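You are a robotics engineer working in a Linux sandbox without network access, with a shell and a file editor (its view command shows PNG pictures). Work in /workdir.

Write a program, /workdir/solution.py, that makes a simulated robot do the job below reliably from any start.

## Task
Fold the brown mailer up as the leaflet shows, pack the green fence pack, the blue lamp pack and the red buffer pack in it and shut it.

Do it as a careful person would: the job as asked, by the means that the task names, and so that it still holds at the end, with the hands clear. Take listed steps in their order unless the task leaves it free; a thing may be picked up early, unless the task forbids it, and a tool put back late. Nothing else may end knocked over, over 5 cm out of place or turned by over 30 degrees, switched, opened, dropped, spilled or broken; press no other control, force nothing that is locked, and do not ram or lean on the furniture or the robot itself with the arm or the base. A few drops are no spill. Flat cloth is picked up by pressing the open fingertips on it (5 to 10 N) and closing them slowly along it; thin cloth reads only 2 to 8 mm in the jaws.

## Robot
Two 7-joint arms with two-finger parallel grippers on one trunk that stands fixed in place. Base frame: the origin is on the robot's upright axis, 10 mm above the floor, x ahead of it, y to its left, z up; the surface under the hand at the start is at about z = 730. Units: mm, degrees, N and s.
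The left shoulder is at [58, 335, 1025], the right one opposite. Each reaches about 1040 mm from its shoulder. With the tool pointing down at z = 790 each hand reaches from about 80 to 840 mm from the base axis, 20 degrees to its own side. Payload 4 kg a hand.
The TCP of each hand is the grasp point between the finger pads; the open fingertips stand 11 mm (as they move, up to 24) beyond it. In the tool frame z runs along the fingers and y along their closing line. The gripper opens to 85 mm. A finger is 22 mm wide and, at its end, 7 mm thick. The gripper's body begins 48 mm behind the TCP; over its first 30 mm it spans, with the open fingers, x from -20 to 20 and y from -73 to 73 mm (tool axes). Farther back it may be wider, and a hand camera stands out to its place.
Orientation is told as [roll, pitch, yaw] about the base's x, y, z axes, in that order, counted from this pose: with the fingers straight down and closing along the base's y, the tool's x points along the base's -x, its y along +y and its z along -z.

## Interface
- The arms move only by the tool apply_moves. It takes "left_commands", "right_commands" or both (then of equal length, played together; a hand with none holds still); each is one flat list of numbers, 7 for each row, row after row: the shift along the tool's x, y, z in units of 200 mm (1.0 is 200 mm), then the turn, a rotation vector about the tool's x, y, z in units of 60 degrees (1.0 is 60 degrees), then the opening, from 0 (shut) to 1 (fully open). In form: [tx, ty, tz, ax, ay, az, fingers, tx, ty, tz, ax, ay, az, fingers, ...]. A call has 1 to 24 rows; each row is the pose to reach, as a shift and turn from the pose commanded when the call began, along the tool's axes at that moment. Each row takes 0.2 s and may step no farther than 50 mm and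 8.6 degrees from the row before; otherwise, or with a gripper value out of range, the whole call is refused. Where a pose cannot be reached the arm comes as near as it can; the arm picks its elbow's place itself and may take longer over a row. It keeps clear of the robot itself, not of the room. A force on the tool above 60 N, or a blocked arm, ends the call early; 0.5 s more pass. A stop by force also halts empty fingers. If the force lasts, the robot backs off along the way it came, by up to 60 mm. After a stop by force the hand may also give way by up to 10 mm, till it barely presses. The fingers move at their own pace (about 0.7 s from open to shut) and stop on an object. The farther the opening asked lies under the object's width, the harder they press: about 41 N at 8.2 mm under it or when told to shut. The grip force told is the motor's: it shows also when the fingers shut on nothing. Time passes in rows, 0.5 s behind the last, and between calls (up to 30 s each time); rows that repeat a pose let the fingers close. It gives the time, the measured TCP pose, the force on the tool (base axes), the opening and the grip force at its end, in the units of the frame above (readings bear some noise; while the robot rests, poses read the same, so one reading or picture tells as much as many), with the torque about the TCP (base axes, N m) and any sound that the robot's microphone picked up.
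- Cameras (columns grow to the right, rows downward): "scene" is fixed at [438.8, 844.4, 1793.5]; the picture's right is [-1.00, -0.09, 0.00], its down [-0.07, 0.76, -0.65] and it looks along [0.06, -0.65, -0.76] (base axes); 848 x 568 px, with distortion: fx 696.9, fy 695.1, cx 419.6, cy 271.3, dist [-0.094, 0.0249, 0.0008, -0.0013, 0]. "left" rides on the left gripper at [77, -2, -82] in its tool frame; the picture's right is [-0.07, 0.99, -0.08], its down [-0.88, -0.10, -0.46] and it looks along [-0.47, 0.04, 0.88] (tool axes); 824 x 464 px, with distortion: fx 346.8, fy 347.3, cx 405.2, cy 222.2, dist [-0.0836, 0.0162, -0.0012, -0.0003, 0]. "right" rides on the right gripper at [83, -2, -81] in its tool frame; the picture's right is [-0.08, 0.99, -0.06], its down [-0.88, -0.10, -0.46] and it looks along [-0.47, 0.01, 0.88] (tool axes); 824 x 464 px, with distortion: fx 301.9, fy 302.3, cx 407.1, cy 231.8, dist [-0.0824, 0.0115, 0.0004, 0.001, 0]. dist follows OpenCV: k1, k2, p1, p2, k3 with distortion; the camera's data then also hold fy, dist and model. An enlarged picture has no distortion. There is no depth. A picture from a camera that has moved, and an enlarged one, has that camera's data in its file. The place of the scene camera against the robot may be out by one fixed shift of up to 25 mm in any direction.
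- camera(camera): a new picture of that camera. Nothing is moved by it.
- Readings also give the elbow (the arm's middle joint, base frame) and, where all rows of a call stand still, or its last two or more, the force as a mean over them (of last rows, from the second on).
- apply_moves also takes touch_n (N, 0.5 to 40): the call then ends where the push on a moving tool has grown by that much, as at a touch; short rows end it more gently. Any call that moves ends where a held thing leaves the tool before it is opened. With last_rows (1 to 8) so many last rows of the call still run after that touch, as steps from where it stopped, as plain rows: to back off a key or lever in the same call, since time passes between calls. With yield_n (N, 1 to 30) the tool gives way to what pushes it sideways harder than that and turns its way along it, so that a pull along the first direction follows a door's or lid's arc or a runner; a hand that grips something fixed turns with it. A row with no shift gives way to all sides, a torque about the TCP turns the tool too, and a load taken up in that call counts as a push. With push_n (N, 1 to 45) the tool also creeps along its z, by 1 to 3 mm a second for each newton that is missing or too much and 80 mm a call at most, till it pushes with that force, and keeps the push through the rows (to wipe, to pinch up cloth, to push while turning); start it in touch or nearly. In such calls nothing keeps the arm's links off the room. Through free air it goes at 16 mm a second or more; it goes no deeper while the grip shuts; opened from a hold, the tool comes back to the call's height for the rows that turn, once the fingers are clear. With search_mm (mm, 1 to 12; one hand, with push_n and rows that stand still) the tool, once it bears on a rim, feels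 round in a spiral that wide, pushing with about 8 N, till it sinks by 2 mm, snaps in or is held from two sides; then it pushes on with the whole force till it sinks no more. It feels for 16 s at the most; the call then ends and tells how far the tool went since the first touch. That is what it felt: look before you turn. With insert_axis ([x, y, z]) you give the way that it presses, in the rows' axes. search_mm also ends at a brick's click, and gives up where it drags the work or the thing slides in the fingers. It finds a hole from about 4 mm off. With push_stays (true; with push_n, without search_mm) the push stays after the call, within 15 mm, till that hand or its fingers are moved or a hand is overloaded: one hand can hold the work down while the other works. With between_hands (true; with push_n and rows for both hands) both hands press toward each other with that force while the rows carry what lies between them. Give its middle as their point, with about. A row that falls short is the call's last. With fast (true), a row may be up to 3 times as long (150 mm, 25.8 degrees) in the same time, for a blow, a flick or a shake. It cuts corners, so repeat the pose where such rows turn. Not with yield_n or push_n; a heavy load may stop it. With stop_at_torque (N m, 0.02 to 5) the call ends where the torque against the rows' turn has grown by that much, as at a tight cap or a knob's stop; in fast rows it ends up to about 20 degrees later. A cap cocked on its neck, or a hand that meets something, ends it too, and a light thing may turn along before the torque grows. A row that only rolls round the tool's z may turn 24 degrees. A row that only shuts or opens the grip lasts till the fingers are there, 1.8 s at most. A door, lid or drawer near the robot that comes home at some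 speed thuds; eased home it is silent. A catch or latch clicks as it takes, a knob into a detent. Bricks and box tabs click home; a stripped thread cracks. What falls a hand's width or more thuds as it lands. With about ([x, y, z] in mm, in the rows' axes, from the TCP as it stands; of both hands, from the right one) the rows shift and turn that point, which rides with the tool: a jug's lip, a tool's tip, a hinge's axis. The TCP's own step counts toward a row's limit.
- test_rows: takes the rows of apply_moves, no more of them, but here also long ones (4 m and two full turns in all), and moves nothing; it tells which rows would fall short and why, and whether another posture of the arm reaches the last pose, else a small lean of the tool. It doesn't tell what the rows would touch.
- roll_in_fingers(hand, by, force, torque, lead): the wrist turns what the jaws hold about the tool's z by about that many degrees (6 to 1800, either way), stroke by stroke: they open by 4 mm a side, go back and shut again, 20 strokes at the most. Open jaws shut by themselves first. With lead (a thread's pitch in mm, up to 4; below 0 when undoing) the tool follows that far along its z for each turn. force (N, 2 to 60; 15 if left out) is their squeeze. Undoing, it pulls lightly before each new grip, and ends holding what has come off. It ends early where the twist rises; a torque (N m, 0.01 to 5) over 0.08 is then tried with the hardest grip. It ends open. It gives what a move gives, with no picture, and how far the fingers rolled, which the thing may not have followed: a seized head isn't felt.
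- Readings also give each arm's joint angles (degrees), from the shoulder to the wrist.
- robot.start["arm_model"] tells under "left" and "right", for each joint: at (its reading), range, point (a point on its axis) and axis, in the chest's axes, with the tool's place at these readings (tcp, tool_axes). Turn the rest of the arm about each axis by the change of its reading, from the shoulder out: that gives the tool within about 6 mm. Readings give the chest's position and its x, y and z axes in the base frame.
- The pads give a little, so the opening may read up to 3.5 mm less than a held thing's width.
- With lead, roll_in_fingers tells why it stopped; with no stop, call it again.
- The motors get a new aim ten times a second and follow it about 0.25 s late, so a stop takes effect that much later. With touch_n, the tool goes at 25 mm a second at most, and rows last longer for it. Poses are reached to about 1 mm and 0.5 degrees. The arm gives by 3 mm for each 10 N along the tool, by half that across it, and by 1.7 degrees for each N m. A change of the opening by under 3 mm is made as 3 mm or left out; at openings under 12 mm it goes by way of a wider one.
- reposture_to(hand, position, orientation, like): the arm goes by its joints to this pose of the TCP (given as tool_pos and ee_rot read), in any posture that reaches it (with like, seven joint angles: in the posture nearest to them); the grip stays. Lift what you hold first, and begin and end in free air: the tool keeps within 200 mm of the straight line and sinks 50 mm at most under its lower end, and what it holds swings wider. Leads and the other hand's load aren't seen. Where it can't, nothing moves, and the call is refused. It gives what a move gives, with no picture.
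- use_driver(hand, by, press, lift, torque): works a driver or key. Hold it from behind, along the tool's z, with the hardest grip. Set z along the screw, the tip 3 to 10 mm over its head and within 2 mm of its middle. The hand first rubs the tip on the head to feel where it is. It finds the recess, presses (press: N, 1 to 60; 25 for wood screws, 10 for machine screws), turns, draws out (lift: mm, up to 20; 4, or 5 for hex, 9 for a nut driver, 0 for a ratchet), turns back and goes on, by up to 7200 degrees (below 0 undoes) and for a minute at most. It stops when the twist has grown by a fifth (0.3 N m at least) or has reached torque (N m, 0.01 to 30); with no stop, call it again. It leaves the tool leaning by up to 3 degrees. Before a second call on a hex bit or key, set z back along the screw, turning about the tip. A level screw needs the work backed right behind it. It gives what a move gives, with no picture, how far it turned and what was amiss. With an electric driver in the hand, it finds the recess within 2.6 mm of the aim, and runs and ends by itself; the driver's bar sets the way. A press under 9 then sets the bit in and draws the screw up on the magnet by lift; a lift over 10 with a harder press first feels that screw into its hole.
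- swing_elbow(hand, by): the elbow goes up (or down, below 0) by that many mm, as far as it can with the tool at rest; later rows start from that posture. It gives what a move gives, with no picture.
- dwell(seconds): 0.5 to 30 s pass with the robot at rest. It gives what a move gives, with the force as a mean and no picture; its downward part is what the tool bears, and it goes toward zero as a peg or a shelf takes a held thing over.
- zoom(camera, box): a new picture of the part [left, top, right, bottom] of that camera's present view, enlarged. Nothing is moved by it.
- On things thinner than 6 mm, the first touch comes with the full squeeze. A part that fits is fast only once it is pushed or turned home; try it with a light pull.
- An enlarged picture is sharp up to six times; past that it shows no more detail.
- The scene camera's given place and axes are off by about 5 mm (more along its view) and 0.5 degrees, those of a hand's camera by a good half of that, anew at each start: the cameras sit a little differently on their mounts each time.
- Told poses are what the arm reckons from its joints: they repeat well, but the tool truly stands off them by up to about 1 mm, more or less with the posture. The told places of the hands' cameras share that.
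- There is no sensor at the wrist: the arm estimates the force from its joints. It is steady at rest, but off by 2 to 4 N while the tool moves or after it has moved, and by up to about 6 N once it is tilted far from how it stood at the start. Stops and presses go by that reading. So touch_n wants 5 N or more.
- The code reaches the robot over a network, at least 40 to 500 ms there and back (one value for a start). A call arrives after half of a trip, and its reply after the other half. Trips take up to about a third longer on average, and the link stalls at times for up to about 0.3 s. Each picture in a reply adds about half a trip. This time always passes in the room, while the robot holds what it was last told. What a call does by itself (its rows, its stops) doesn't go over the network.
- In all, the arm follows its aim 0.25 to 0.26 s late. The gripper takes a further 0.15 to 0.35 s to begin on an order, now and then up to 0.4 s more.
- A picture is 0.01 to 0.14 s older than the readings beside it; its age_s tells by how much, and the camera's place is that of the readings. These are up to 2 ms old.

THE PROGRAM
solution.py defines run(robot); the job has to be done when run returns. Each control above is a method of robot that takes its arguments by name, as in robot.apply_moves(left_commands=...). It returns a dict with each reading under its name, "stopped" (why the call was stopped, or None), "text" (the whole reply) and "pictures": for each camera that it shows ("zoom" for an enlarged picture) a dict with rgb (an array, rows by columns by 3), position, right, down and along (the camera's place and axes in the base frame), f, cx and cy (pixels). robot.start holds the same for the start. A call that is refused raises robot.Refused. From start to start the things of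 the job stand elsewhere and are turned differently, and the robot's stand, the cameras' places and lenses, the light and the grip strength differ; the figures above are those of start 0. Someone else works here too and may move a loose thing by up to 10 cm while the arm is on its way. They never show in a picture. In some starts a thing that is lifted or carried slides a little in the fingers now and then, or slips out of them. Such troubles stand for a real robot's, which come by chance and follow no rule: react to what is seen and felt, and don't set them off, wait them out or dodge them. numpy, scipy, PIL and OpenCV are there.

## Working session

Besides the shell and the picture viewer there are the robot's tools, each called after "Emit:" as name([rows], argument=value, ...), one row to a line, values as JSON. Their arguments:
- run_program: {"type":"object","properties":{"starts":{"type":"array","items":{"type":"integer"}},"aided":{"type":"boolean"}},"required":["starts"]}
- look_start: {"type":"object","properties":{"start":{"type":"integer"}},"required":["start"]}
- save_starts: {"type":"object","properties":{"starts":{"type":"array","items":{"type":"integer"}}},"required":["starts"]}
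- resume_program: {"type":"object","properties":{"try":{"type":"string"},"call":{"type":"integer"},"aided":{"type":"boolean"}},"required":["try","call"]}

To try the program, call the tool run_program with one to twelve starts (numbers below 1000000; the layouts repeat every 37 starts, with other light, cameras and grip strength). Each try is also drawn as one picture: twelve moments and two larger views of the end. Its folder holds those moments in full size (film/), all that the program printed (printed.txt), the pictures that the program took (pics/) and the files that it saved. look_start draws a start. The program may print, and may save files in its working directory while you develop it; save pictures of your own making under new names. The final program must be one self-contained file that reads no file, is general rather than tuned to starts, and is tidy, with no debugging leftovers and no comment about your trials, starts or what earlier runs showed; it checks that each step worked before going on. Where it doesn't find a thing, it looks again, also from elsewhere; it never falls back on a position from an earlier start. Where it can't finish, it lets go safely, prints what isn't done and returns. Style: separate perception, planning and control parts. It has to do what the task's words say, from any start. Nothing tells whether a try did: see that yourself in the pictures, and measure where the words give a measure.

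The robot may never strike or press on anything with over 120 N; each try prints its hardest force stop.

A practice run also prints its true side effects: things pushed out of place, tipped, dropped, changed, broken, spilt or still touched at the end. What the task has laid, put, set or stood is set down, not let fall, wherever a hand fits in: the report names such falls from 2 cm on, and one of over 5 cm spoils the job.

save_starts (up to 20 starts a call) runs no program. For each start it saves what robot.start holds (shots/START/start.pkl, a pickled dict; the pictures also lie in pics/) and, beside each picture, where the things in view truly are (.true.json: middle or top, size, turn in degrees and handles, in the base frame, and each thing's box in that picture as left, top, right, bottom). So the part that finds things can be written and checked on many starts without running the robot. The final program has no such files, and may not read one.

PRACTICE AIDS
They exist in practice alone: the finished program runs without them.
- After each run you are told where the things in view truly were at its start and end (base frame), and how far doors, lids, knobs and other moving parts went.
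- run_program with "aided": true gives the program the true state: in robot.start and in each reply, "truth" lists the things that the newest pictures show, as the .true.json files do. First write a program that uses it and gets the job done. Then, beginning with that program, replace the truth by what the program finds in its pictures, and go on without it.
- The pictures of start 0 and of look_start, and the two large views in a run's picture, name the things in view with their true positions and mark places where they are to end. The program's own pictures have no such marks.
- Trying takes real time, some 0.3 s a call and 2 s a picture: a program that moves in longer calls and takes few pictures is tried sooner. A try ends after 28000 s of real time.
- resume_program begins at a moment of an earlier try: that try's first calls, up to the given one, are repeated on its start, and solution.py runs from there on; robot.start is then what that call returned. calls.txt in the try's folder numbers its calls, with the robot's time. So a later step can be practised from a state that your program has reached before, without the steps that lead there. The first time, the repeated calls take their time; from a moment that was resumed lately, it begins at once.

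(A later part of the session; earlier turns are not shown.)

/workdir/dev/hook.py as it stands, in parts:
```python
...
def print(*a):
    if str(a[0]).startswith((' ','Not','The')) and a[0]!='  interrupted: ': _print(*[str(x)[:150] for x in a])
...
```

Emit:
run_program(starts=[8,47,86,124], aided=true)

```text
start 8: the program ran to its end; ended at 12 s after 7 calls; force stops 0; side effects: none; picture: runs/084_start8/film.png
truly, at the start (base frame, mm): brown mailer middle [447.0, 47.0, 735.0], turned -96.0 degrees; green fence pack middle [403.0, 382.0, 742.0], turned -77.0 degrees; brown mailer inside top [451.0, 46.0, 736.0], turned -96.0 degrees; blue lamp pack middle [432.0, -298.0, 742.0], turned -91.0 degrees; red buffer pack middle [292.0, 401.0, 742.0], turned -83.0 degrees; brown mailer right back ear middle [528.0, -94.0, 735.0], turned to 0.0 degrees (shut 90.0, open 0.0); brown mailer right lid wing middle [623.0, -92.0, 735.0], turned to 0.0 degrees (shut 90.0, open 0.0); brown mailer right outer wall middle [434.0, -94.0, 735.0], turned to 0.0 degrees (shut 90.0, open 0.0); brown mailer right wall top middle [430.0, -131.0, 735.0], turned to 0.0 degrees (shut 90.0, open 0.0); brown mailer back wall middle [542.0, 38.0, 735.0], turned to -0.0 degrees (shut 90.0, open 0.0); brown mailer right inner wall middle [427.0, -166.0, 735.0], turned to 0.0 degrees (shut 90.0, open 0.0); brown mailer lid middle [635.0, 29.0, 735.0], turned to -0.0 degrees (shut 90.0, open 0.0); brown mailer left inner wall middle [468.0, 260.0, 735.0], turned to 0.0 degrees (shut 90.0, open 0.0); brown mailer left wall top middle [464.0, 224.0, 735.0], turned to 0.0 degrees (shut 90.0, open 0.0); brown mailer right front ear middle [341.0, -76.0, 735.0],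 turned to -0.0 degrees (shut 90.0, open 0.0); brown mailer left outer wall middle [461.0, 188.0, 735.0], turned to 0.0 degrees (shut 90.0, open 0.0)
truly, at the end (base frame, mm): brown mailer middle [447.0, 47.0, 735.0], turned -96.0 degrees; green fence pack middle [403.0, 382.0, 742.0], turned -77.0 degrees; brown mailer inside top [451.0, 46.0, 736.0], turned -96.0 degrees; blue lamp pack middle [432.0, -298.0, 742.0], turned -91.0 degrees; red buffer pack middle [292.0, 401.0, 742.0], turned -83.0 degrees; brown mailer lid middle [635.0, 29.0, 735.0], turned to -0.0 degrees (shut 90.0, open 0.0); brown mailer right lid wing middle [623.0, -92.0, 735.0], turned to 0.0 degrees (shut 90.0, open 0.0); brown mailer back wall middle [542.0, 38.0, 735.0], turned to -0.0 degrees (shut 90.0, open 0.0); brown mailer right back ear middle [528.0, -94.0, 735.0], turned to 0.0 degrees (shut 90.0, open 0.0); brown mailer tuck flap middle [724.0, 20.0, 735.0], turned to -0.0 degrees (shut 90.0, open 0.0); brown mailer left wall top middle [464.0, 224.0, 735.0], turned to 0.0 degrees (shut 90.0, open 0.0); brown mailer left inner wall middle [468.0, 260.0, 735.0], turned to 0.0 degrees (shut 90.0, open 0.0); brown mailer left outer wall middle [461.0, 188.0, 735.0], turned to 0.0 degrees (shut 90.0, open 0.0); brown mailer left back ear middle [553.0, 170.0, 735.0], turned to 0.0 degrees (shut 90.0, open 0.0); brown mailer left lid wing middle [646.0, 149.0, 735.0], turned to 0.0 degrees (shut 90.0, open 0.0); brown mailer left front ear middle [367.0, 188.0, 735.0], turned to -0.0 degrees (shut 90.0, open 0.0)
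truly, parts that move: brown mailer right back ear turns from 90 (shut) to 0 (open) degrees: 0 at the start, 0 to 0 on the way, 0 at the end; brown mailer right lid wing turns from 90 (shut) to 0 (open) degrees: 0 at the start, 0 to 0 on the way, 0 at the end; brown mailer right outer wall turns from 90 (shut) to 0 (open) degrees: 0 at the start, 0 to 0 on the way, 0 at the end; brown mailer right wall top turns from 90 (shut) to 0 (open) degrees: 0 at the start, 0 to 0 on the way, 0 at the end; brown mailer back wall turns from 90 (shut) to 0 (open) degrees: -0 at the start, -0 to -0 on the way, -0 at the end; brown mailer right inner wall turns from 90 (shut) to 0 (open) degrees: 0 at the start, 0 to 0 on the way, 0 at the end; brown mailer lid turns from 90 (shut) to 0 (open) degrees: -0 at the start, -0 to -0 on the way, -0 at the end; brown mailer left inner wall turns from 90 (shut) to 0 (open) degrees: 0 at the start, 0 to 0 on the way, 0 at the end

start 47: the program ran to its end; ended at 12 s after 7 calls; force stops 0; side effects: none; picture: runs/084_start47/film.png
truly, at the start (base frame, mm): brown mailer middle [469.0, -114.0, 743.0], turned -95.0 degrees; green fence pack middle [470.0, 225.0, 751.0], turned -106.0 degrees; brown mailer inside top [473.0, -114.0, 745.0], turned -95.0 degrees; blue lamp pack middle [583.0, 239.0, 750.0], turned -86.0 degrees; red buffer pack middle [343.0, -458.0, 750.0], turned -130.0 degrees; brown mailer left inner wall middle [490.0, 112.0, 743.0], turned to 0.0 degrees (shut 90.0, open 0.0); brown mailer left wall top middle [486.0, 72.0, 743.0], turned to 0.0 degrees (shut 90.0, open 0.0); brown mailer left outer wall middle [483.0, 31.0, 743.0], turned to 0.0 degrees (shut 90.0, open 0.0); brown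 mailer left front ear middle [384.0, 27.0, 743.0], turned to -0.0 degrees (shut 90.0, open 0.0); brown mailer right outer wall middle [456.0, -258.0, 743.0], turned to 0.0 degrees (shut 90.0, open 0.0); brown mailer right wall top middle [452.0, -299.0, 743.0], turned to 0.0 degrees (shut 90.0, open 0.0); brown mailer right inner wall middle [448.0, -339.0, 743.0], turned to 0.0 degrees (shut 90.0, open 0.0); brown mailer right back ear middle [555.0, -254.0, 743.0], turned to 0.0 degrees (shut 90.0, open 0.0); brown mailer right front ear middle [360.0, -236.0, 743.0], turned to -0.0 degrees (shut 90.0, open 0.0); brown mailer left back ear middle [579.0, 9.0, 743.0], turned to 0.0 degrees (shut 90.0, open 0.0); brown mailer back wall middle [568.0, -123.0, 743.0], turned to -0.0 degrees (shut 90.0, open 0.0)
truly, at the end (base frame, mm): brown mailer middle [469.0, -114.0, 743.0], turned -95.0 degrees; green fence pack middle [470.0, 225.0, 751.0], turned -106.0 degrees; brown mailer inside top [473.0, -114.0, 745.0], turned -95.0 degrees; blue lamp pack middle [583.0, 239.0, 750.0], turned -86.0 degrees; red buffer pack middle [343.0, -458.0, 750.0], turned -130.0 degrees; brown mailer left back ear middle [579.0, 9.0, 743.0], turned to 0.0 degrees (shut 90.0, open 0.0); brown mailer left lid wing middle [677.0, -8.0, 743.0], turned to 0.0 degrees (shut 90.0, open 0.0); brown mailer back wall middle [568.0, -123.0, 743.0], turned to -0.0 degrees (shut 90.0, open 0.0); brown mailer lid middle [666.0, -132.0, 743.0], turned to -0.0 degrees (shut 90.0, open 0.0); brown mailer left outer wall middle [483.0, 31.0, 743.0], turned to 0.0 degrees (shut 90.0, open 0.0); brown mailer left wall top middle [486.0, 72.0, 743.0], turned to 0.0 degrees (shut 90.0, open 0.0);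 brown mailer left inner wall middle [490.0, 112.0, 743.0], turned to 0.0 degrees (shut 90.0, open 0.0); brown mailer tuck flap middle [759.0, -140.0, 743.0], turned to -0.0 degrees (shut 90.0, open 0.0); brown mailer right lid wing middle [654.0, -256.0, 743.0], turned to 0.0 degrees (shut 90.0, open 0.0); brown mailer right back ear middle [555.0, -254.0, 743.0], turned to 0.0 degrees (shut 90.0, open 0.0); brown mailer left front ear middle [384.0, 27.0, 743.0], turned to -0.0 degrees (shut 90.0, open 0.0)
truly, parts that move: brown mailer left inner wall turns from 90 (shut) to 0 (open) degrees: 0 at the start, 0 to 0 on the way, 0 at the end; brown mailer left wall top turns from 90 (shut) to 0 (open) degrees: 0 at the start, 0 to 0 on the way, 0 at the end; brown mailer left outer wall turns from 90 (shut) to 0 (open) degrees: 0 at the start, 0 to 0 on the way, 0 at the end; brown mailer left front ear turns from 90 (shut) to 0 (open) degrees: -0 at the start, -0 to -0 on the way, -0 at the end; brown mailer right outer wall turns from 90 (shut) to 0 (open) degrees: 0 at the start, 0 to 0 on the way, 0 at the end; brown mailer right wall top turns from 90 (shut) to 0 (open) degrees: 0 at the start, 0 to 0 on the way, 0 at the end; brown mailer right inner wall turns from 90 (shut) to 0 (open) degrees: 0 at the start, 0 to 0 on the way, 0 at the end; brown mailer right back ear turns from 90 (shut) to 0 (open) degrees: 0 at the start, 0 to 0 on the way, 0 at the end

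start 86: the program ran to its end; ended at 15 s after 7 calls; force stops 0; side effects: none; picture: runs/084_start86/film.png
truly, at the start (base frame, mm): brown mailer middle [528.0, -101.0, 742.0], turned -81.0 degrees; green fence pack middle [407.0, -437.0, 750.0], turned 92.0 degrees; brown mailer inside top [532.0, -100.0, 744.0], turned -81.0 degrees; blue lamp pack middle [450.0, 268.0, 748.0], turned 82.0 degrees; red buffer pack middle [560.0, 218.0, 749.0], turned -90.0 degrees; brown mailer right inner wall middle [562.0, -325.0, 742.0], turned to 0.0 degrees (shut 90.0, open 0.0); brown mailer right wall top middle [556.0, -287.0, 742.0], turned to 0.0 degrees (shut 90.0, open 0.0); brown mailer right outer wall middle [550.0, -248.0, 742.0], turned to 0.0 degrees (shut 90.0, open 0.0); brown mailer right front ear middle [449.0, -253.0, 742.0], turned to -0.0 degrees (shut 90.0, open 0.0); brown mailer right back ear middle [648.0, -223.0, 742.0], turned to 0.0 degrees (shut 90.0, open 0.0); brown mailer front wall middle [428.0, -116.0, 742.0], turned to 0.0 degrees (shut 90.0, open 0.0); brown mailer right lid wing middle [747.0, -198.0, 742.0], turned to 0.0 degrees (shut 90.0, open 0.0); brown mailer back wall middle [629.0, -86.0, 742.0], turned to -0.0 degrees (shut 90.0, open 0.0); brown mailer left inner wall middle [494.0, 123.0, 742.0], turned to 0.0 degrees (shut 90.0, open 0.0); brown mailer left wall top middle [500.0, 85.0, 742.0], turned to 0.0 degrees (shut 90.0, open 0.0); brown mailer left outer wall middle [506.0, 46.0, 742.0], turned to 0.0 degrees (shut 90.0, open 0.0)
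truly, at the end (base frame, mm): brown mailer middle [528.0, -101.0, 742.0], turned -81.0 degrees; green fence pack middle [407.0, -437.0, 750.0], turned 92.0 degrees; brown mailer inside top [532.0, -100.0, 744.0], turned -81.0 degrees; blue lamp pack middle [450.0, 268.0, 748.0], turned 82.0 degrees; red buffer pack middle [560.0, 218.0, 749.0], turned -90.0 degrees; brown mailer back wall middle [629.0, -86.0, 742.0], turned to -0.0 degrees (shut 90.0, open 0.0); brown mailer left back ear middle [607.0, 51.0, 742.0], turned to 0.0 degrees (shut 90.0, open 0.0); brown mailer lid middle [728.0, -71.0, 742.0], turned to -0.0 degrees (shut 90.0, open 0.0); brown mailer left outer wall middle [506.0, 46.0, 742.0], turned to 0.0 degrees (shut 90.0, open 0.0); brown mailer left lid wing middle [709.0, 56.0, 742.0], turned to 0.0 degrees (shut 90.0, open 0.0); brown mailer left wall top middle [500.0, 85.0, 742.0], turned to 0.0 degrees (shut 90.0, open 0.0); brown mailer left inner wall middle [494.0, 123.0, 742.0], turned to 0.0 degrees (shut 90.0, open 0.0); blue plug middle [594.0, 331.0, 747.0], turned 37.0 degrees; brown mailer right back ear middle [648.0, -223.0, 742.0], turned to 0.0 degrees (shut 90.0, open 0.0); brown mailer front wall middle [428.0, -116.0, 742.0], turned to 0.0 degrees (shut 90.0, open 0.0); brown mailer left front ear middle [408.0, 21.0, 742.0], turned to -0.0 degrees (shut 90.0, open 0.0)
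truly, parts that move: brown mailer right inner wall turns from 90 (shut) to 0 (open) degrees: 0 at the start, 0 to 0 on the way, 0 at the end; brown mailer right wall top turns from 90 (shut) to 0 (open) degrees: 0 at the start, 0 to 0 on the way, 0 at the end; brown mailer right outer wall turns from 90 (shut) to 0 (open) degrees: 0 at the start, 0 to 0 on the way, 0 at the end; brown mailer right front ear turns from 90 (shut) to 0 (open) degrees: -0 at the start, -0 to -0 on the way, -0 at the end; brown mailer right back ear turns from 90 (shut) to 0 (open) degrees: 0 at the start, 0 to 0 on the way, 0 at the end; brown mailer front wall turns from 90 (shut) to 0 (open) degrees: 0 at the start, 0 to 0 on the way, 0 at the end; brown mailer right lid wing turns from 90 (shut) to 0 (open) degrees: 0 at the start, 0 to 0 on the way, 0 at the end; brown mailer back wall turns from 90 (shut) to 0 (open) degrees: -0 at the start, -0 to -0 on the way, -0 at the end

start 124: the program ran to its end; ended at 12 s after 7 calls; force stops 0; side effects: none; picture: runs/084_start124/film.png
truly, at the start (base frame, mm): brown mailer middle [536.0, -72.0, 735.0], turned -105.0 degrees; green fence pack middle [547.0, 315.0, 742.0], turned -104.0 degrees; brown mailer inside top [540.0, -73.0, 736.0], turned -105.0 degrees; blue lamp pack middle [646.0, 261.0, 742.0], turned -70.0 degrees; red buffer pack middle [414.0, -382.0, 741.0], turned -137.0 degrees; brown mailer left inner wall middle [588.0, 127.0, 735.0], turned to 0.0 degrees (shut 90.0, open 0.0); brown mailer left wall top middle [578.0, 92.0, 735.0], turned to 0.0 degrees (shut 90.0, open 0.0); brown mailer left front ear middle [475.0, 71.0, 735.0], turned to -0.0 degrees (shut 90.0, open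 0.0); brown mailer left outer wall middle [569.0, 56.0, 735.0], turned to 0.0 degrees (shut 90.0, open 0.0); brown mailer right wall top middle [493.0, -235.0, 735.0], turned to 0.0 degrees (shut 90.0, open 0.0); brown mailer right inner wall middle [484.0, -270.0, 735.0], turned to 0.0 degrees (shut 90.0, open 0.0); brown mailer right outer wall middle [503.0, -199.0, 735.0], turned to 0.0 degrees (shut 90.0, open 0.0); brown mailer left back ear middle [658.0, 23.0, 735.0], turned to 0.0 degrees (shut 90.0, open 0.0); brown mailer right front ear middle [414.0, -167.0, 735.0], turned to -0.0 degrees (shut 90.0, open 0.0); brown mailer right back ear middle [596.0, -214.0, 735.0], turned to 0.0 degrees (shut 90.0, open 0.0); brown mailer front wall middle [444.0, -48.0, 735.0], turned to 0.0 degrees (shut 90.0, open 0.0)
truly, at the end (base frame, mm): brown mailer middle [536.0, -72.0, 735.0], turned -105.0 degrees; green fence pack middle [547.0, 315.0, 742.0], turned -104.0 degrees; brown mailer inside top [540.0, -73.0, 736.0], turned -105.0 degrees; blue lamp pack middle [646.0, 261.0, 742.0], turned -70.0 degrees; red buffer pack middle [414.0, -382.0, 741.0], turned -137.0 degrees; brown mailer back wall middle [629.0, -96.0, 735.0], turned to -0.0 degrees (shut 90.0, open 0.0); brown mailer left back ear middle [658.0, 23.0, 735.0], turned to 0.0 degrees (shut 90.0, open 0.0); brown mailer left outer wall middle [569.0, 56.0, 735.0], turned to 0.0 degrees (shut 90.0, open 0.0); brown mailer left wall top middle [578.0, 92.0, 735.0], turned to 0.0 degrees (shut 90.0, open 0.0); brown mailer left lid wing middle [748.0, -11.0, 735.0], turned to 0.0 degrees (shut 90.0, open 0.0); brown mailer lid middle [720.0, -119.0, 735.0], turned to -0.0 degrees (shut 90.0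, open 0.0); brown mailer left inner wall middle [588.0, 127.0, 735.0], turned to 0.0 degrees (shut 90.0, open 0.0); brown mailer front wall middle [444.0, -48.0, 735.0], turned to 0.0 degrees (shut 90.0, open 0.0); brown mailer left front ear middle [475.0, 71.0, 735.0], turned to -0.0 degrees (shut 90.0, open 0.0); brown mailer right back ear middle [596.0, -214.0, 735.0], turned to 0.0 degrees (shut 90.0, open 0.0); brown mailer right outer wall middle [503.0, -199.0, 735.0], turned to 0.0 degrees (shut 90.0, open 0.0)
truly, parts that move: brown mailer left inner wall turns from 90 (shut) to 0 (open) degrees: 0 at the start, 0 to 0 on the way, 0 at the end; brown mailer left wall top turns from 90 (shut) to 0 (open) degrees: 0 at the start, 0 to 0 on the way, 0 at the end; brown mailer left front ear turns from 90 (shut) to 0 (open) degrees: -0 at the start, -0 to -0 on the way, -0 at the end; brown mailer left outer wall turns from 90 (shut) to 0 (open) degrees: 0 at the start, 0 to 0 on the way, 0 at the end; brown mailer right wall top turns from 90 (shut) to 0 (open) degrees: 0 at the start, 0 to 0 on the way, 0 at the end; brown mailer right inner wall turns from 90 (shut) to 0 (open) degrees: 0 at the start, 0 to 0 on the way, 0 at the end; brown mailer right outer wall turns from 90 (shut) to 0 (open) degrees: 0 at the start, 0 to 0 on the way, 0 at the end; brown mailer left back ear turns from 90 (shut) to 0 (open) degrees: 0 at the start, 0 to 0 on the way, 0 at the end
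```

```bash
cd /workdir && dev/mk >/dev/null; python3 - <<'E'
import glob
from PIL import Image
fs=[sorted(glob.glob(f'runs/084_start{s}/pics/*_right.png'))[-1] for s in (8,47,86,124)]
M=Image.new('RGB',(1648,928))
for i,f in enumerate(fs): M.paste(Image.open(f).rotate(180),(824*(i%2),464*(i//2)))
M.save('tmp/a.png')
E
```

```text
(no output)
```

View /workdir/tmp/a.png

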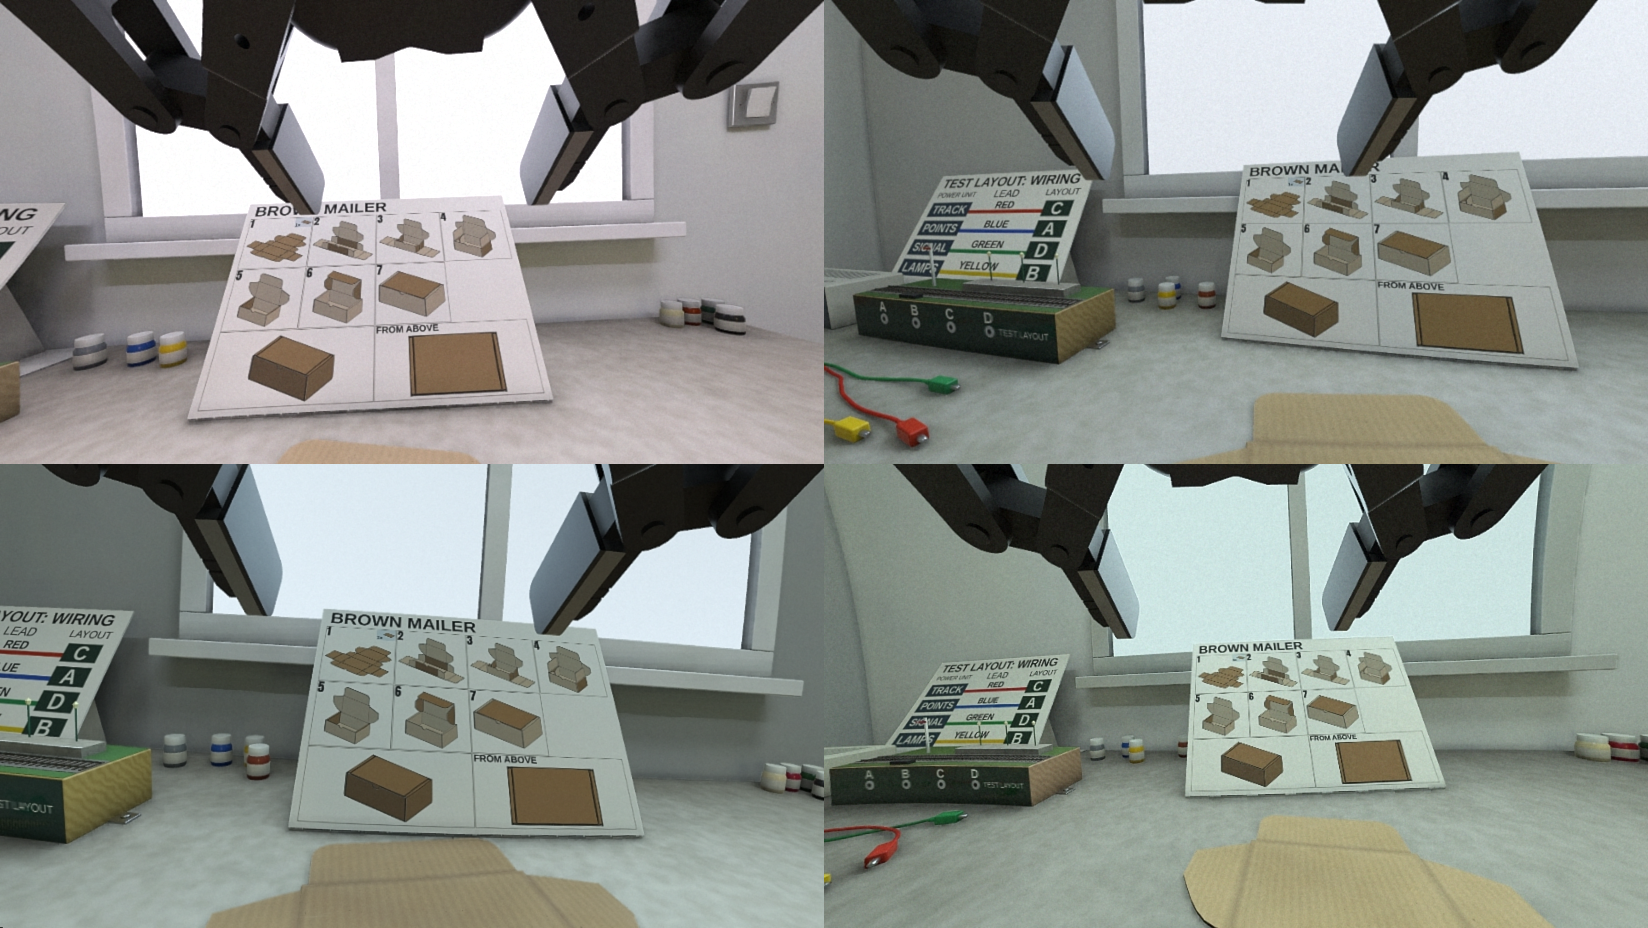

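```bash
cd /workdir; dev/mk from=074s19:12:1 fallen=1,116,55,16 last=12; cat src/*.py | awk 'length>120{print length}' | sort -n | uniq -c; python3 -m pyflakes --version 2>&1 | head -1; cat src/*.py > tmp/all.py; python3 - <<'E'
import re,ast
s=open('/workdir/tmp/all.py').read()
t=ast.parse(s)
names=[n.name for n in ast.walk(t) if isinstance(n,(ast.FunctionDef,ast.ClassDef))]+[x.id for n in t.body if isinstance(n,ast.Assign) for x in ast.walk(n.targets[0]) if isinstance(x,ast.Name)]
for n in names:
    if len(re.findall(r'\b'+n+r'\b',s))<2: print('unused',n)
for f in ast.walk(t):
    if isinstance(f,ast.FunctionDef):
        st={x.id for x in ast.walk(f) if isinstance(x,ast.Name) and isinstance(x.ctx,ast.Store)}|{a.arg for a in f.args.args}
        ld={x.id for x in ast.walk(f) if isinstance(x,ast.Name) and isinstance(x.ctx,ast.Load)}
        u=st-ld-{'_','self','attempt'}
        if u: print(f.name,u)
E
```

```text
074_start19 call 260
      6 121
      5 122
      4 123
      5 124
      1 125
      2 128
      2 129
      1 130
      2 132
      1 133
      1 136
python3.13: No module named pyflakes
unused run
```

Emit:
resume_program(try="074_start19", call=287, aided=true)

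```text
start 19: the program ran to its end; ended at 800 s after 127 calls; force stops 0; side effects: none; picture: runs/085_start19/film.png
truly, at the start (base frame, mm): brown mailer middle [515.0, -13.0, 743.0], turned -103.0 degrees; green fence pack middle [534.0, -325.0, 749.0], turned 155.0 degrees; brown mailer inside top [519.0, -14.0, 744.0], turned -103.0 degrees; blue lamp pack middle [382.0, 306.0, 750.0], turned 89.0 degrees; red buffer pack middle [464.0, 337.0, 749.0], turned -88.0 degrees; brown mailer left inner wall middle [563.0, 195.0, 743.0], turned to 0.0 degrees (shut 90.0, open 0.0); brown mailer left front ear middle [448.0, 139.0, 743.0], turned to -0.0 degrees (shut 90.0, open 0.0); brown mailer left wall top middle [555.0, 160.0, 743.0], turned to 0.0 degrees (shut 90.0, open 0.0); brown mailer left outer wall middle [546.0, 123.0, 743.0], turned to 0.0 degrees (shut 90.0, open 0.0); blue plug middle [546.0, 464.0, 748.0], turned 102.0 degrees; brown mailer right outer wall middle [484.0, -149.0, 743.0], turned to 0.0 degrees (shut 90.0, open 0.0); brown mailer right wall top middle [475.0, -185.0, 743.0], turned to 0.0 degrees (shut 90.0, open 0.0); brown mailer right front ear middle [388.0, -119.0, 743.0], turned to -0.0 degrees (shut 90.0, open 0.0); brown mailer right inner wall middle [467.0, -220.0, 743.0], turned to 0.0 degrees (shut 90.0, open 0.0); brown mailer left back ear middle [641.0, 94.0, 743.0], turned to 0.0 degrees (shut 90.0, open 0.0); yellow plug middle [578.0, 486.0, 748.0], turned 103.0 degrees
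truly, at the end (base frame, mm): brown mailer middle [513.0, 5.0, 743.0], turned -90.0 degrees; green fence pack middle [511.0, 7.0, 752.0], turned -90.0 degrees; brown mailer inside top [518.0, 5.0, 744.0], turned -90.0 degrees; blue lamp pack middle [382.0, 306.0, 750.0], turned 89.0 degrees; red buffer pack middle [464.0, 337.0, 749.0], turned -88.0 degrees; brown mailer right lid wing middle [581.0, -114.0, 876.0], turned to 1.1 degrees (shut 90.0, open 0.0); brown mailer left lid wing middle [581.0, 125.0, 876.0], turned to 1.0 degrees (shut 90.0, open 0.0); brown mailer right wall top middle [513.0, -97.0, 810.0], turned to 94.1 degrees (shut 90.0, open 0.0); brown mailer left wall top middle [513.0, 108.0, 810.0], turned to 91.4 degrees (shut 90.0, open 0.0); brown mailer tuck flap middle [582.0, 5.0, 971.0], turned to 0.2 degrees (shut 90.0, open 0.0); brown mailer right outer wall middle [513.0, -101.0, 777.0], turned to 89.6 degrees (shut 90.0, open 0.0); brown mailer left outer wall middle [513.0, 111.0, 777.0], turned to 89.6 degrees (shut 90.0, open 0.0); brown mailer right inner wall middle [513.0, -93.0, 776.0], turned to 85.3 degrees (shut 90.0, open 0.0); brown mailer right back ear middle [551.0, -97.0, 775.0], turned to 89.6 degrees (shut 90.0, open 0.0); brown mailer left inner wall middle [513.0, 104.0, 777.0], turned to 88.0 degrees (shut 90.0, open 0.0); brown mailer left back ear middle [550.0, 108.0, 775.0], turned to 89.6 degrees (shut 90.0, open 0.0)
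truly, parts that move: brown mailer left inner wall turns from 90 (shut) to 0 (open) degrees: 0 at the start, 0 to 88 on the way, 88 at the end; brown mailer left front ear turns from 90 (shut) to 0 (open) degrees: -0 at the start, -0 to 90 on the way, 89.6 at the end; brown mailer left wall top turns from 90 (shut) to 0 (open) degrees: 0 at the start, 0 to 91.5 on the way, 91.4 at the end; brown mailer left outer wall turns from 90 (shut) to 0 (open) degrees: 0 at the start, 0 to 90.4 on the way, 89.6 at the end; brown mailer right outer wall turns from 90 (shut) to 0 (open) degrees: 0 at the start, 0 to 89.6 on the way, 89.6 at the end; brown mailer right wall top turns from 90 (shut) to 0 (open) degrees: 0 at the start, 0 to 94.2 on the way, 94.1 at the end; brown mailer right front ear turns from 90 (shut) to 0 (open) degrees: -0 at the start, -0 to 89.6 on the way, 89.6 at the end; brown mailer right inner wall turns from 90 (shut) to 0 (open) degrees: 0 at the start, 0 to 85.3 on the way, 85.3 at the end
 12a@271 ;  interrupted: something is in the way
 12a@290 ; 12a@308 ; 12a@318 ;  interrupted: something is in the way
 12a@337 ; 12a@355 ; 12a@365 ; 12a@387 ;The mailer is folded, packed and shut.
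```

```bash
cd /workdir && dev/t - 12 | cut -c1-170 | sed -n '1,200p' | grep -v camera | awk 'NR<=100' | head -100; sed -n '/fallen/,+8p' dev/hook.py | head -30
```

```text
12 put the green pack in 0
262  R[4,-36,190]g85.0f[1,1,0]
264  R[94,-37,185]g85.0f[0,1,0]
266  R[203,-38,186]g85.0f[-1,2,0]
268 
272  R[204,-36,185]g85.0f[0,2,0]
273  R[38,-17,118]g25.2f[0,0,1]
274  R[38,-3,35]g25.2f[1,1,0]
275  R[38,-3,20]g25.2f[1,2,2]
276  R[39,-3,28]g25.2f[0,3,0]
277  R[38,-3,28]g63.3f[1,1,2]
278  R[38,-2,23]g63.3f[-1,1,0] F=90 x=516
279  R[39,-5,123]g58.4f[1,2,0]
280  L[-273,11,315]g58.1f[-5,0,0] R[38,-5,123]g58.4f[0,1,-1]
281  L[-273,11,315]g58.1f[-4,0,1] R[3,-36,191]g85.0f[0,2,0]
283  L[-273,11,315]g58.1f[-4,1,2] R[93,-37,186]g85.0f[-1,3,2]
285  L[-273,11,315]g58.1f[-4,0,2] R[202,-37,186]g85.0f[-1,1,0]
287 
291  R[203,-38,186]g85.0f[0,2,2]
293  L[-143,10,97]g29.7f[-2,0,1] R[203,-38,186]g85.0f[0,2,1]
294  L[-113,10,71]g29.7f[-2,-1,2] R[203,-38,185]g85.0f[1,3,0]
295  L[-113,10,56]g31.5/8f[-2,1,22] R[203,-38,185]g85.0f[1,3,0]
296  L[-114,10,56]g31.5/8f[-3,2,21] R[58,-12,125]g0.0f[1,2,1]
297  L[-113,10,56]g31.5/8f[-3,2,21] R[25,3,34]g0.0f[0,2,2]
299  L[-114,10,56]g31.8/9f[-4,2,24] R[25,2,24]g0.0f[0,0,2]
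299  L[-114,10,56]g31.8/9f[-4,2,24] R[25,2,24]g0.0f[0,0,2]
300  L[-114,10,56]g31.8/10f[-4,2,24] R[-13,8,32]g0.0f[1,2,0]
301  L[-114,10,56]g31.8/10f[-4,2,24] R[205,-17,134]g0.0f[0,2,0]
302  L[-113,10,62]g29.7f[-3,1,0] R[205,-16,134]g0.0f[0,2,0]
303  L[-113,10,83]g29.7f[-2,-2,0] R[205,-16,134]g0.0f[0,2,0]
304  L[-230,-38,214]g29.7f[-1,0,0] R[204,-16,134]g0.0f[1,2,0]
305 
309  R[3,-34,188]g84.7f[0,1,1]
311  R[92,-36,185]g84.7f[1,1,1]
313  R[202,-38,185]g84.7f[0,1,0]
315 
319  R[202,-36,184]g84.7f[2,3,1]
320  R[5,-14,117]g24.8f[0,2,0]
321  R[6,-2,36]g24.8f[0,0,0]
322  R[6,-1,21]g24.8f[1,1,2]
323  R[7,-2,29]g24.8f[2,1,-1]
324  R[6,-2,29]g62.6f[0,2,1]
325  R[6,-1,28]g62.6f[1,2,-1] x=512
326  R[7,-8,127]g58.1f[1,2,-1]
327  L[-271,13,315]g58.1f[-2,1,1] R[7,-8,127]g58.1f[1,2,0]
328  L[-271,14,315]g58.1f[-2,0,1] R[3,-36,190]g84.7f[1,1,1]
330  L[-271,13,315]g58.1f[-3,0,1] R[94,-37,185]g84.7f[-1,2,2]
332  L[-271,13,315]g58.1f[-3,0,1] R[204,-38,184]g84.7f[-1,1,2]
334 
338  R[204,-37,184]g84.7f[0,2,2]
340  L[-143,9,96]g29.7f[-4,0,3] R[202,-36,185]g84.7f[1,1,0]
341  L[-114,10,70]g29.7f[-3,1,0] R[202,-36,185]g84.7f[-1,2,0]
342  L[-113,9,56]g31.5/8f[-2,0,21] R[202,-37,185]g84.7f[-1,2,0]
343  L[-113,9,56]g31.5/8f[-2,0,21] R[34,-11,124]g0.0f[0,1,1]
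344  L[-113,9,56]g31.5/9f[-2,0,21] R[0,4,34]g0.0f[1,1,1]
346  L[-114,9,56]g31.8/10f[-1,2,25] R[0,4,24]g0.0f[0,2,0]
346  L[-114,9,56]g31.8/10f[-1,2,25] R[0,4,24]g0.0f[0,2,0]
347  L[-114,9,56]g31.8/9f[-1,2,24] R[-6,5,31]g0.0f[1,2,0]
348  L[-114,9,56]g31.8/9f[-2,2,25] R[205,-16,133]g0.0f[0,2,1]
349  L[-113,11,62]g29.7f[-2,0,0] R[205,-16,133]g0.0f[0,3,2]
350  L[-113,10,82]g29.7f[-3,1,0] R[205,-16,133]g0.0f[0,3,2]
351  L[-230,-38,214]g29.7f[-2,0,2] R[205,-16,133]g0.0f[-1,3,1]
352 
356  R[3,-34,189]g84.7f[0,2,0]
358  R[94,-36,184]g84.7f[1,3,0]
360  R[203,-37,185]g84.7f[1,2,1]
362 
366  R[203,-37,184]g84.7f[-1,2,1]
367  R[3,-12,117]g24.8f[0,2,0]
368  R[3,-2,36]g24.8f[0,4,1]
369  R[3,0,22]g24.8f[2,0,2]
370  R[3,-2,30]g24.8f[0,2,0]
371  R[3,-1,29]g63.7f[0,1,2] x=510
372  R[3,0,16]g63.7f[1,2,0] x=507
373  R[3,1,8]g64.0f[1,2,0]
374  R[3,1,9]g54.9/15f[1,2,1] y=5
375  R[3,1,33]g54.2/18f[1,2,-1]
376  R[1,-2,62]g54.2/20f[0,2,0] x=511
377  R[1,-2,62]g54.2/19f[-1,1,0]
378  R[0,-2,12]g54.2/19f[0,1,1]
379  R[0,-1,14]g63.3f[0,1,1] x=513
380  R[0,-1,34]g63.3f[1,1,0]
381  R[206,-10,150]g19.6f[0,1,0]
382  R[94,-35,186]g85.0f[1,1,1]
384 
        if 'fallen' in _OPT: k,*sz=map(float,_OPT['fallen'].split(',')); c=list(PACK_COLOURS)[len(s.packed)]; s.carriers[c],s.sizes[c]=int(k),tuple(sz)
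    def steps2(s):
        for i,(name,act,done) in enumerate(steps(s)):
            def act2(a,i=i,act=act,name=name):
                open('trace.txt','a').write(f'== {i} {name} {a}\n')
                pickle.dump(dict(step=i,attempt=a,call=spy.n,job={k:v for k,v in s.__dict__.items() if k!='arms'},casts=s.arms.casts,start={k:spy.start[k] for k in ('arm_model','chest axes','chest position')}),open('steps.pkl','ab'))
                s.tag=f'{i}{"abcdefgh"[a]}'; act(a)
            if _FIRST<=i<=_LAST: yield name,act2,done
    def view2(s,k):
```

```bash
cd /workdir && awk 'length>120{print FILENAME":"FNR": "$0}' src/*.py | sed 's#src/##; s#_[a-z]*.py##'; sed -n '/^def plan_lock_side/,/^def beyond_wall/p' src/20_planning.py | tail -24
```

```text
10:162:     edges = Edges(owner[edge], first[edge], second[edge], share, pixels[first[edge]] + share * along[edge], normal[edge])
11:68:         return cv2.getStructuringElement(cv2.MORPH_ELLIPSE, (int(radius * view.focal[0] / (view.origin[2] - level)) * 2 + 1,) * 2)
11:154:     u, v = np.meshgrid(np.arange(12, state["L"] - 12, 2) - state["L"] / 2, np.arange(4, state["W"] - 4, 2) - state["W"] / 2)
20:231:                Move({k: [under_wing(angle) for angle in sweep(88, 33, 9)] + [under_wing(33, 65), raised(under_wing(33, 100), 120)]})]
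20:238:         tip = [k * u, m.W / 2 - 1.5 + radius * cos(angle) + 12 * sin(angle), 1.5 + radius * sin(angle) - 12 * cos(angle)]
20:282:     return cv2.convexHull(np.concatenate([outline[:, :2] for outline, _ in posed_panels(state).values()]).astype(np.float32))
20:306:             if awkward(place) < awkward(state) - gain and all(free(one, room) for one in slide_states(state, place)[:0:-1]):
20:322:             tips = [[k * (crease + 40 * cos(angle) + 12 * sin(angle)), root(wall, high) + s * (12 * cos(angle) - 40 * sin(angle)), high]
20:338:     return m.pose([k * (m.L / 2 + radius * cos(angle) + 9 * sin(angle) + out), v, 1.5 + radius * sin(angle) - 9 * cos(angle)], turn)
20:420:             stand = [roll(85, m.turned(rot(V, k * (90 - angle)), k * U * m.L / 2), 25) for angle in sweep(start + 5, 90, 8)]
20:426:     squeeze = [astride(low, gap) for gap in (40, 25, 0, 0)] + [astride(low, 0, rock=rock) for rock in (4, 8, 8, 4, 0) * 2]
20:430:     seat = [astride(palm_down + 6 - 6 * share, 10, lean)._replace(push=-30 * share * Z) for share in np.linspace(0, 1, 8)]
20:431:     return (take + fold + [Move({k: squeeze}, pace=10, wait=2), Move({k: [astride(low, 10)] * 2}), Move({k: seat}, wait=5)]
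20:460:         return max(0, *(s * v - m.W / 2 + (8 if z > m.H + 40 else 3) for s, (_, v, z) in knuckles if s > 0 or z < m.H + 4))
20:466:     """For a grip across a pack: the fingertips' place, the hand's axes and the tilt at which it holds the pack level."""
20:518:                      Move({k: [raised(at_pack(0, gap), 25)]}, pace=8, holds=held), Move({k: carry}, pace=25, holds=held),
20:519:                      Move({k: [tray(0, low)]}, pace=5, touch=8, holds=held), Move({k: down}, touch=6, anchors=True, holds=held),
20:521:                      Move({k: [raised(down[-1], m.H, 20), tray(0, high, 20, 11), tray(m.L / 2 + 100, high + 30, 20, 11)]}, pace=25)]
20:575:         return lid.pose([k * (crease + radius * cos(angle) + 5 * sin(angle) + out), finger + gap / 2 + 3.5, z], turn, gap)
20:581:             + [Move({k: [at(start, 70, behind), at(start, 0, behind)] + [at(angle) for angle in sweep(start, 135, 15)]}),
20:588:     """With the jaws astride lid and tuck flap, bend the flap in, lead it behind the front wall and press the lid down."""
20:688:         count = max(1, *(int(np.ceil(max(np.linalg.norm(goal[k].p - current[k].p) / pace, np.linalg.norm(turns[k]) / turn)))
20:691:             rows[k] += [Pose(current[k].p + share * (goal[k].p - current[k].p), current[k].R @ rot(turns[k], share), goal[k].gap)
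30:89:                               tightened.get((k, pose.gap), pose.gap)) for pose in path] for k, path in move.paths.items()}
30:125:         self.call("reposture_to", hand=HAND[k], position=pose.p.tolist(), orientation=orientation.tolist(), like=joints.tolist())
30:132:             postures = {k: self.models[k].best_posture([self.aims[k]] + poses_of(plan, k) + [self.aims[k]]) for k in SIDES}
30:152:         """Put back what is carried, loosen the grips and draw the hands back along their fingers, the holding one last."""
40:117:         k = max(set(SIDES) - set(self.locked), key=lambda k: self.state[f"{HAND[k]} wing"] + self.state[f"{HAND[k]} inner"])
40:193:         self.perform([plan_shut(Site(self.state), k, attempt) for k in SIDES], {"lid": 90, "tuck": 90}, {"lid": 55, "tuck": 55})
40:206:             except (Trouble, ValueError, cv2.error) as trouble:   # the last two: a picture that nothing can be fitted to
    other_stands = m.state[f"{HAND[-k]} outer"] > STANDS
    take, erect, leave = (take_wall(m, -k), [], leave_wall(m, -k)) if other_stands else hold_by_ears(m, -k)
    if m.state[f"{side} outer"] > STANDS:
        fold = erect + [Move({k: [aside, backed(roll(135), 70), roll(135)]})]
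    else:
        if m.state[f"{side} top"] + m.state[f"{side} inner"] < 45:
            stand, rolled = [lift(start, 50)] + [lift(angle) for angle in sweep(start, 90, 10)], 0
        else:
            stand = [roll(85, m.turned(rot(V, k * (90 - angle)), k * U * m.L / 2), 25) for angle in sweep(start + 5, 90, 8)]
            stand, rolled = [backed(stand[0], 50)] + stand, 110
        fold = ([Move({k: [aside] + stand}, wait=3)] + erect
                + [Move({k: [roll(angle) for angle in sweep(rolled, 135, 15)]}, wait=6)])

    # The tabs drag on the floor, so the hard squeeze comes low down and rocks, which lets the inner wall ride up.
    squeeze = [astride(low, gap) for gap in (40, 25, 0, 0)] + [astride(low, 0, rock=rock) for rock in (4, 8, 8, 4, 0) * 2]
    # Then the hand leans so far that its palm can press the wall home before the fingertips meet the floor.
    lean = np.interp(m.H, [66, 81], [32, 10])
    palm_down = m.H - 74 * cos(lean) + 16 * sin(lean)
    seat = [astride(palm_down + 6 - 6 * share, 10, lean)._replace(push=-30 * share * Z) for share in np.linspace(0, 1, 8)]
    return (take + fold + [Move({k: squeeze}, pace=10, wait=2), Move({k: [astride(low, 10)] * 2}), Move({k: seat}, wait=5)]
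            + let_go(k, seat[-1], 22, m.H + 5) + [Move({k: [m.beside(k, turn)]})] + leave)


def beyond_wall(m, pack):
```

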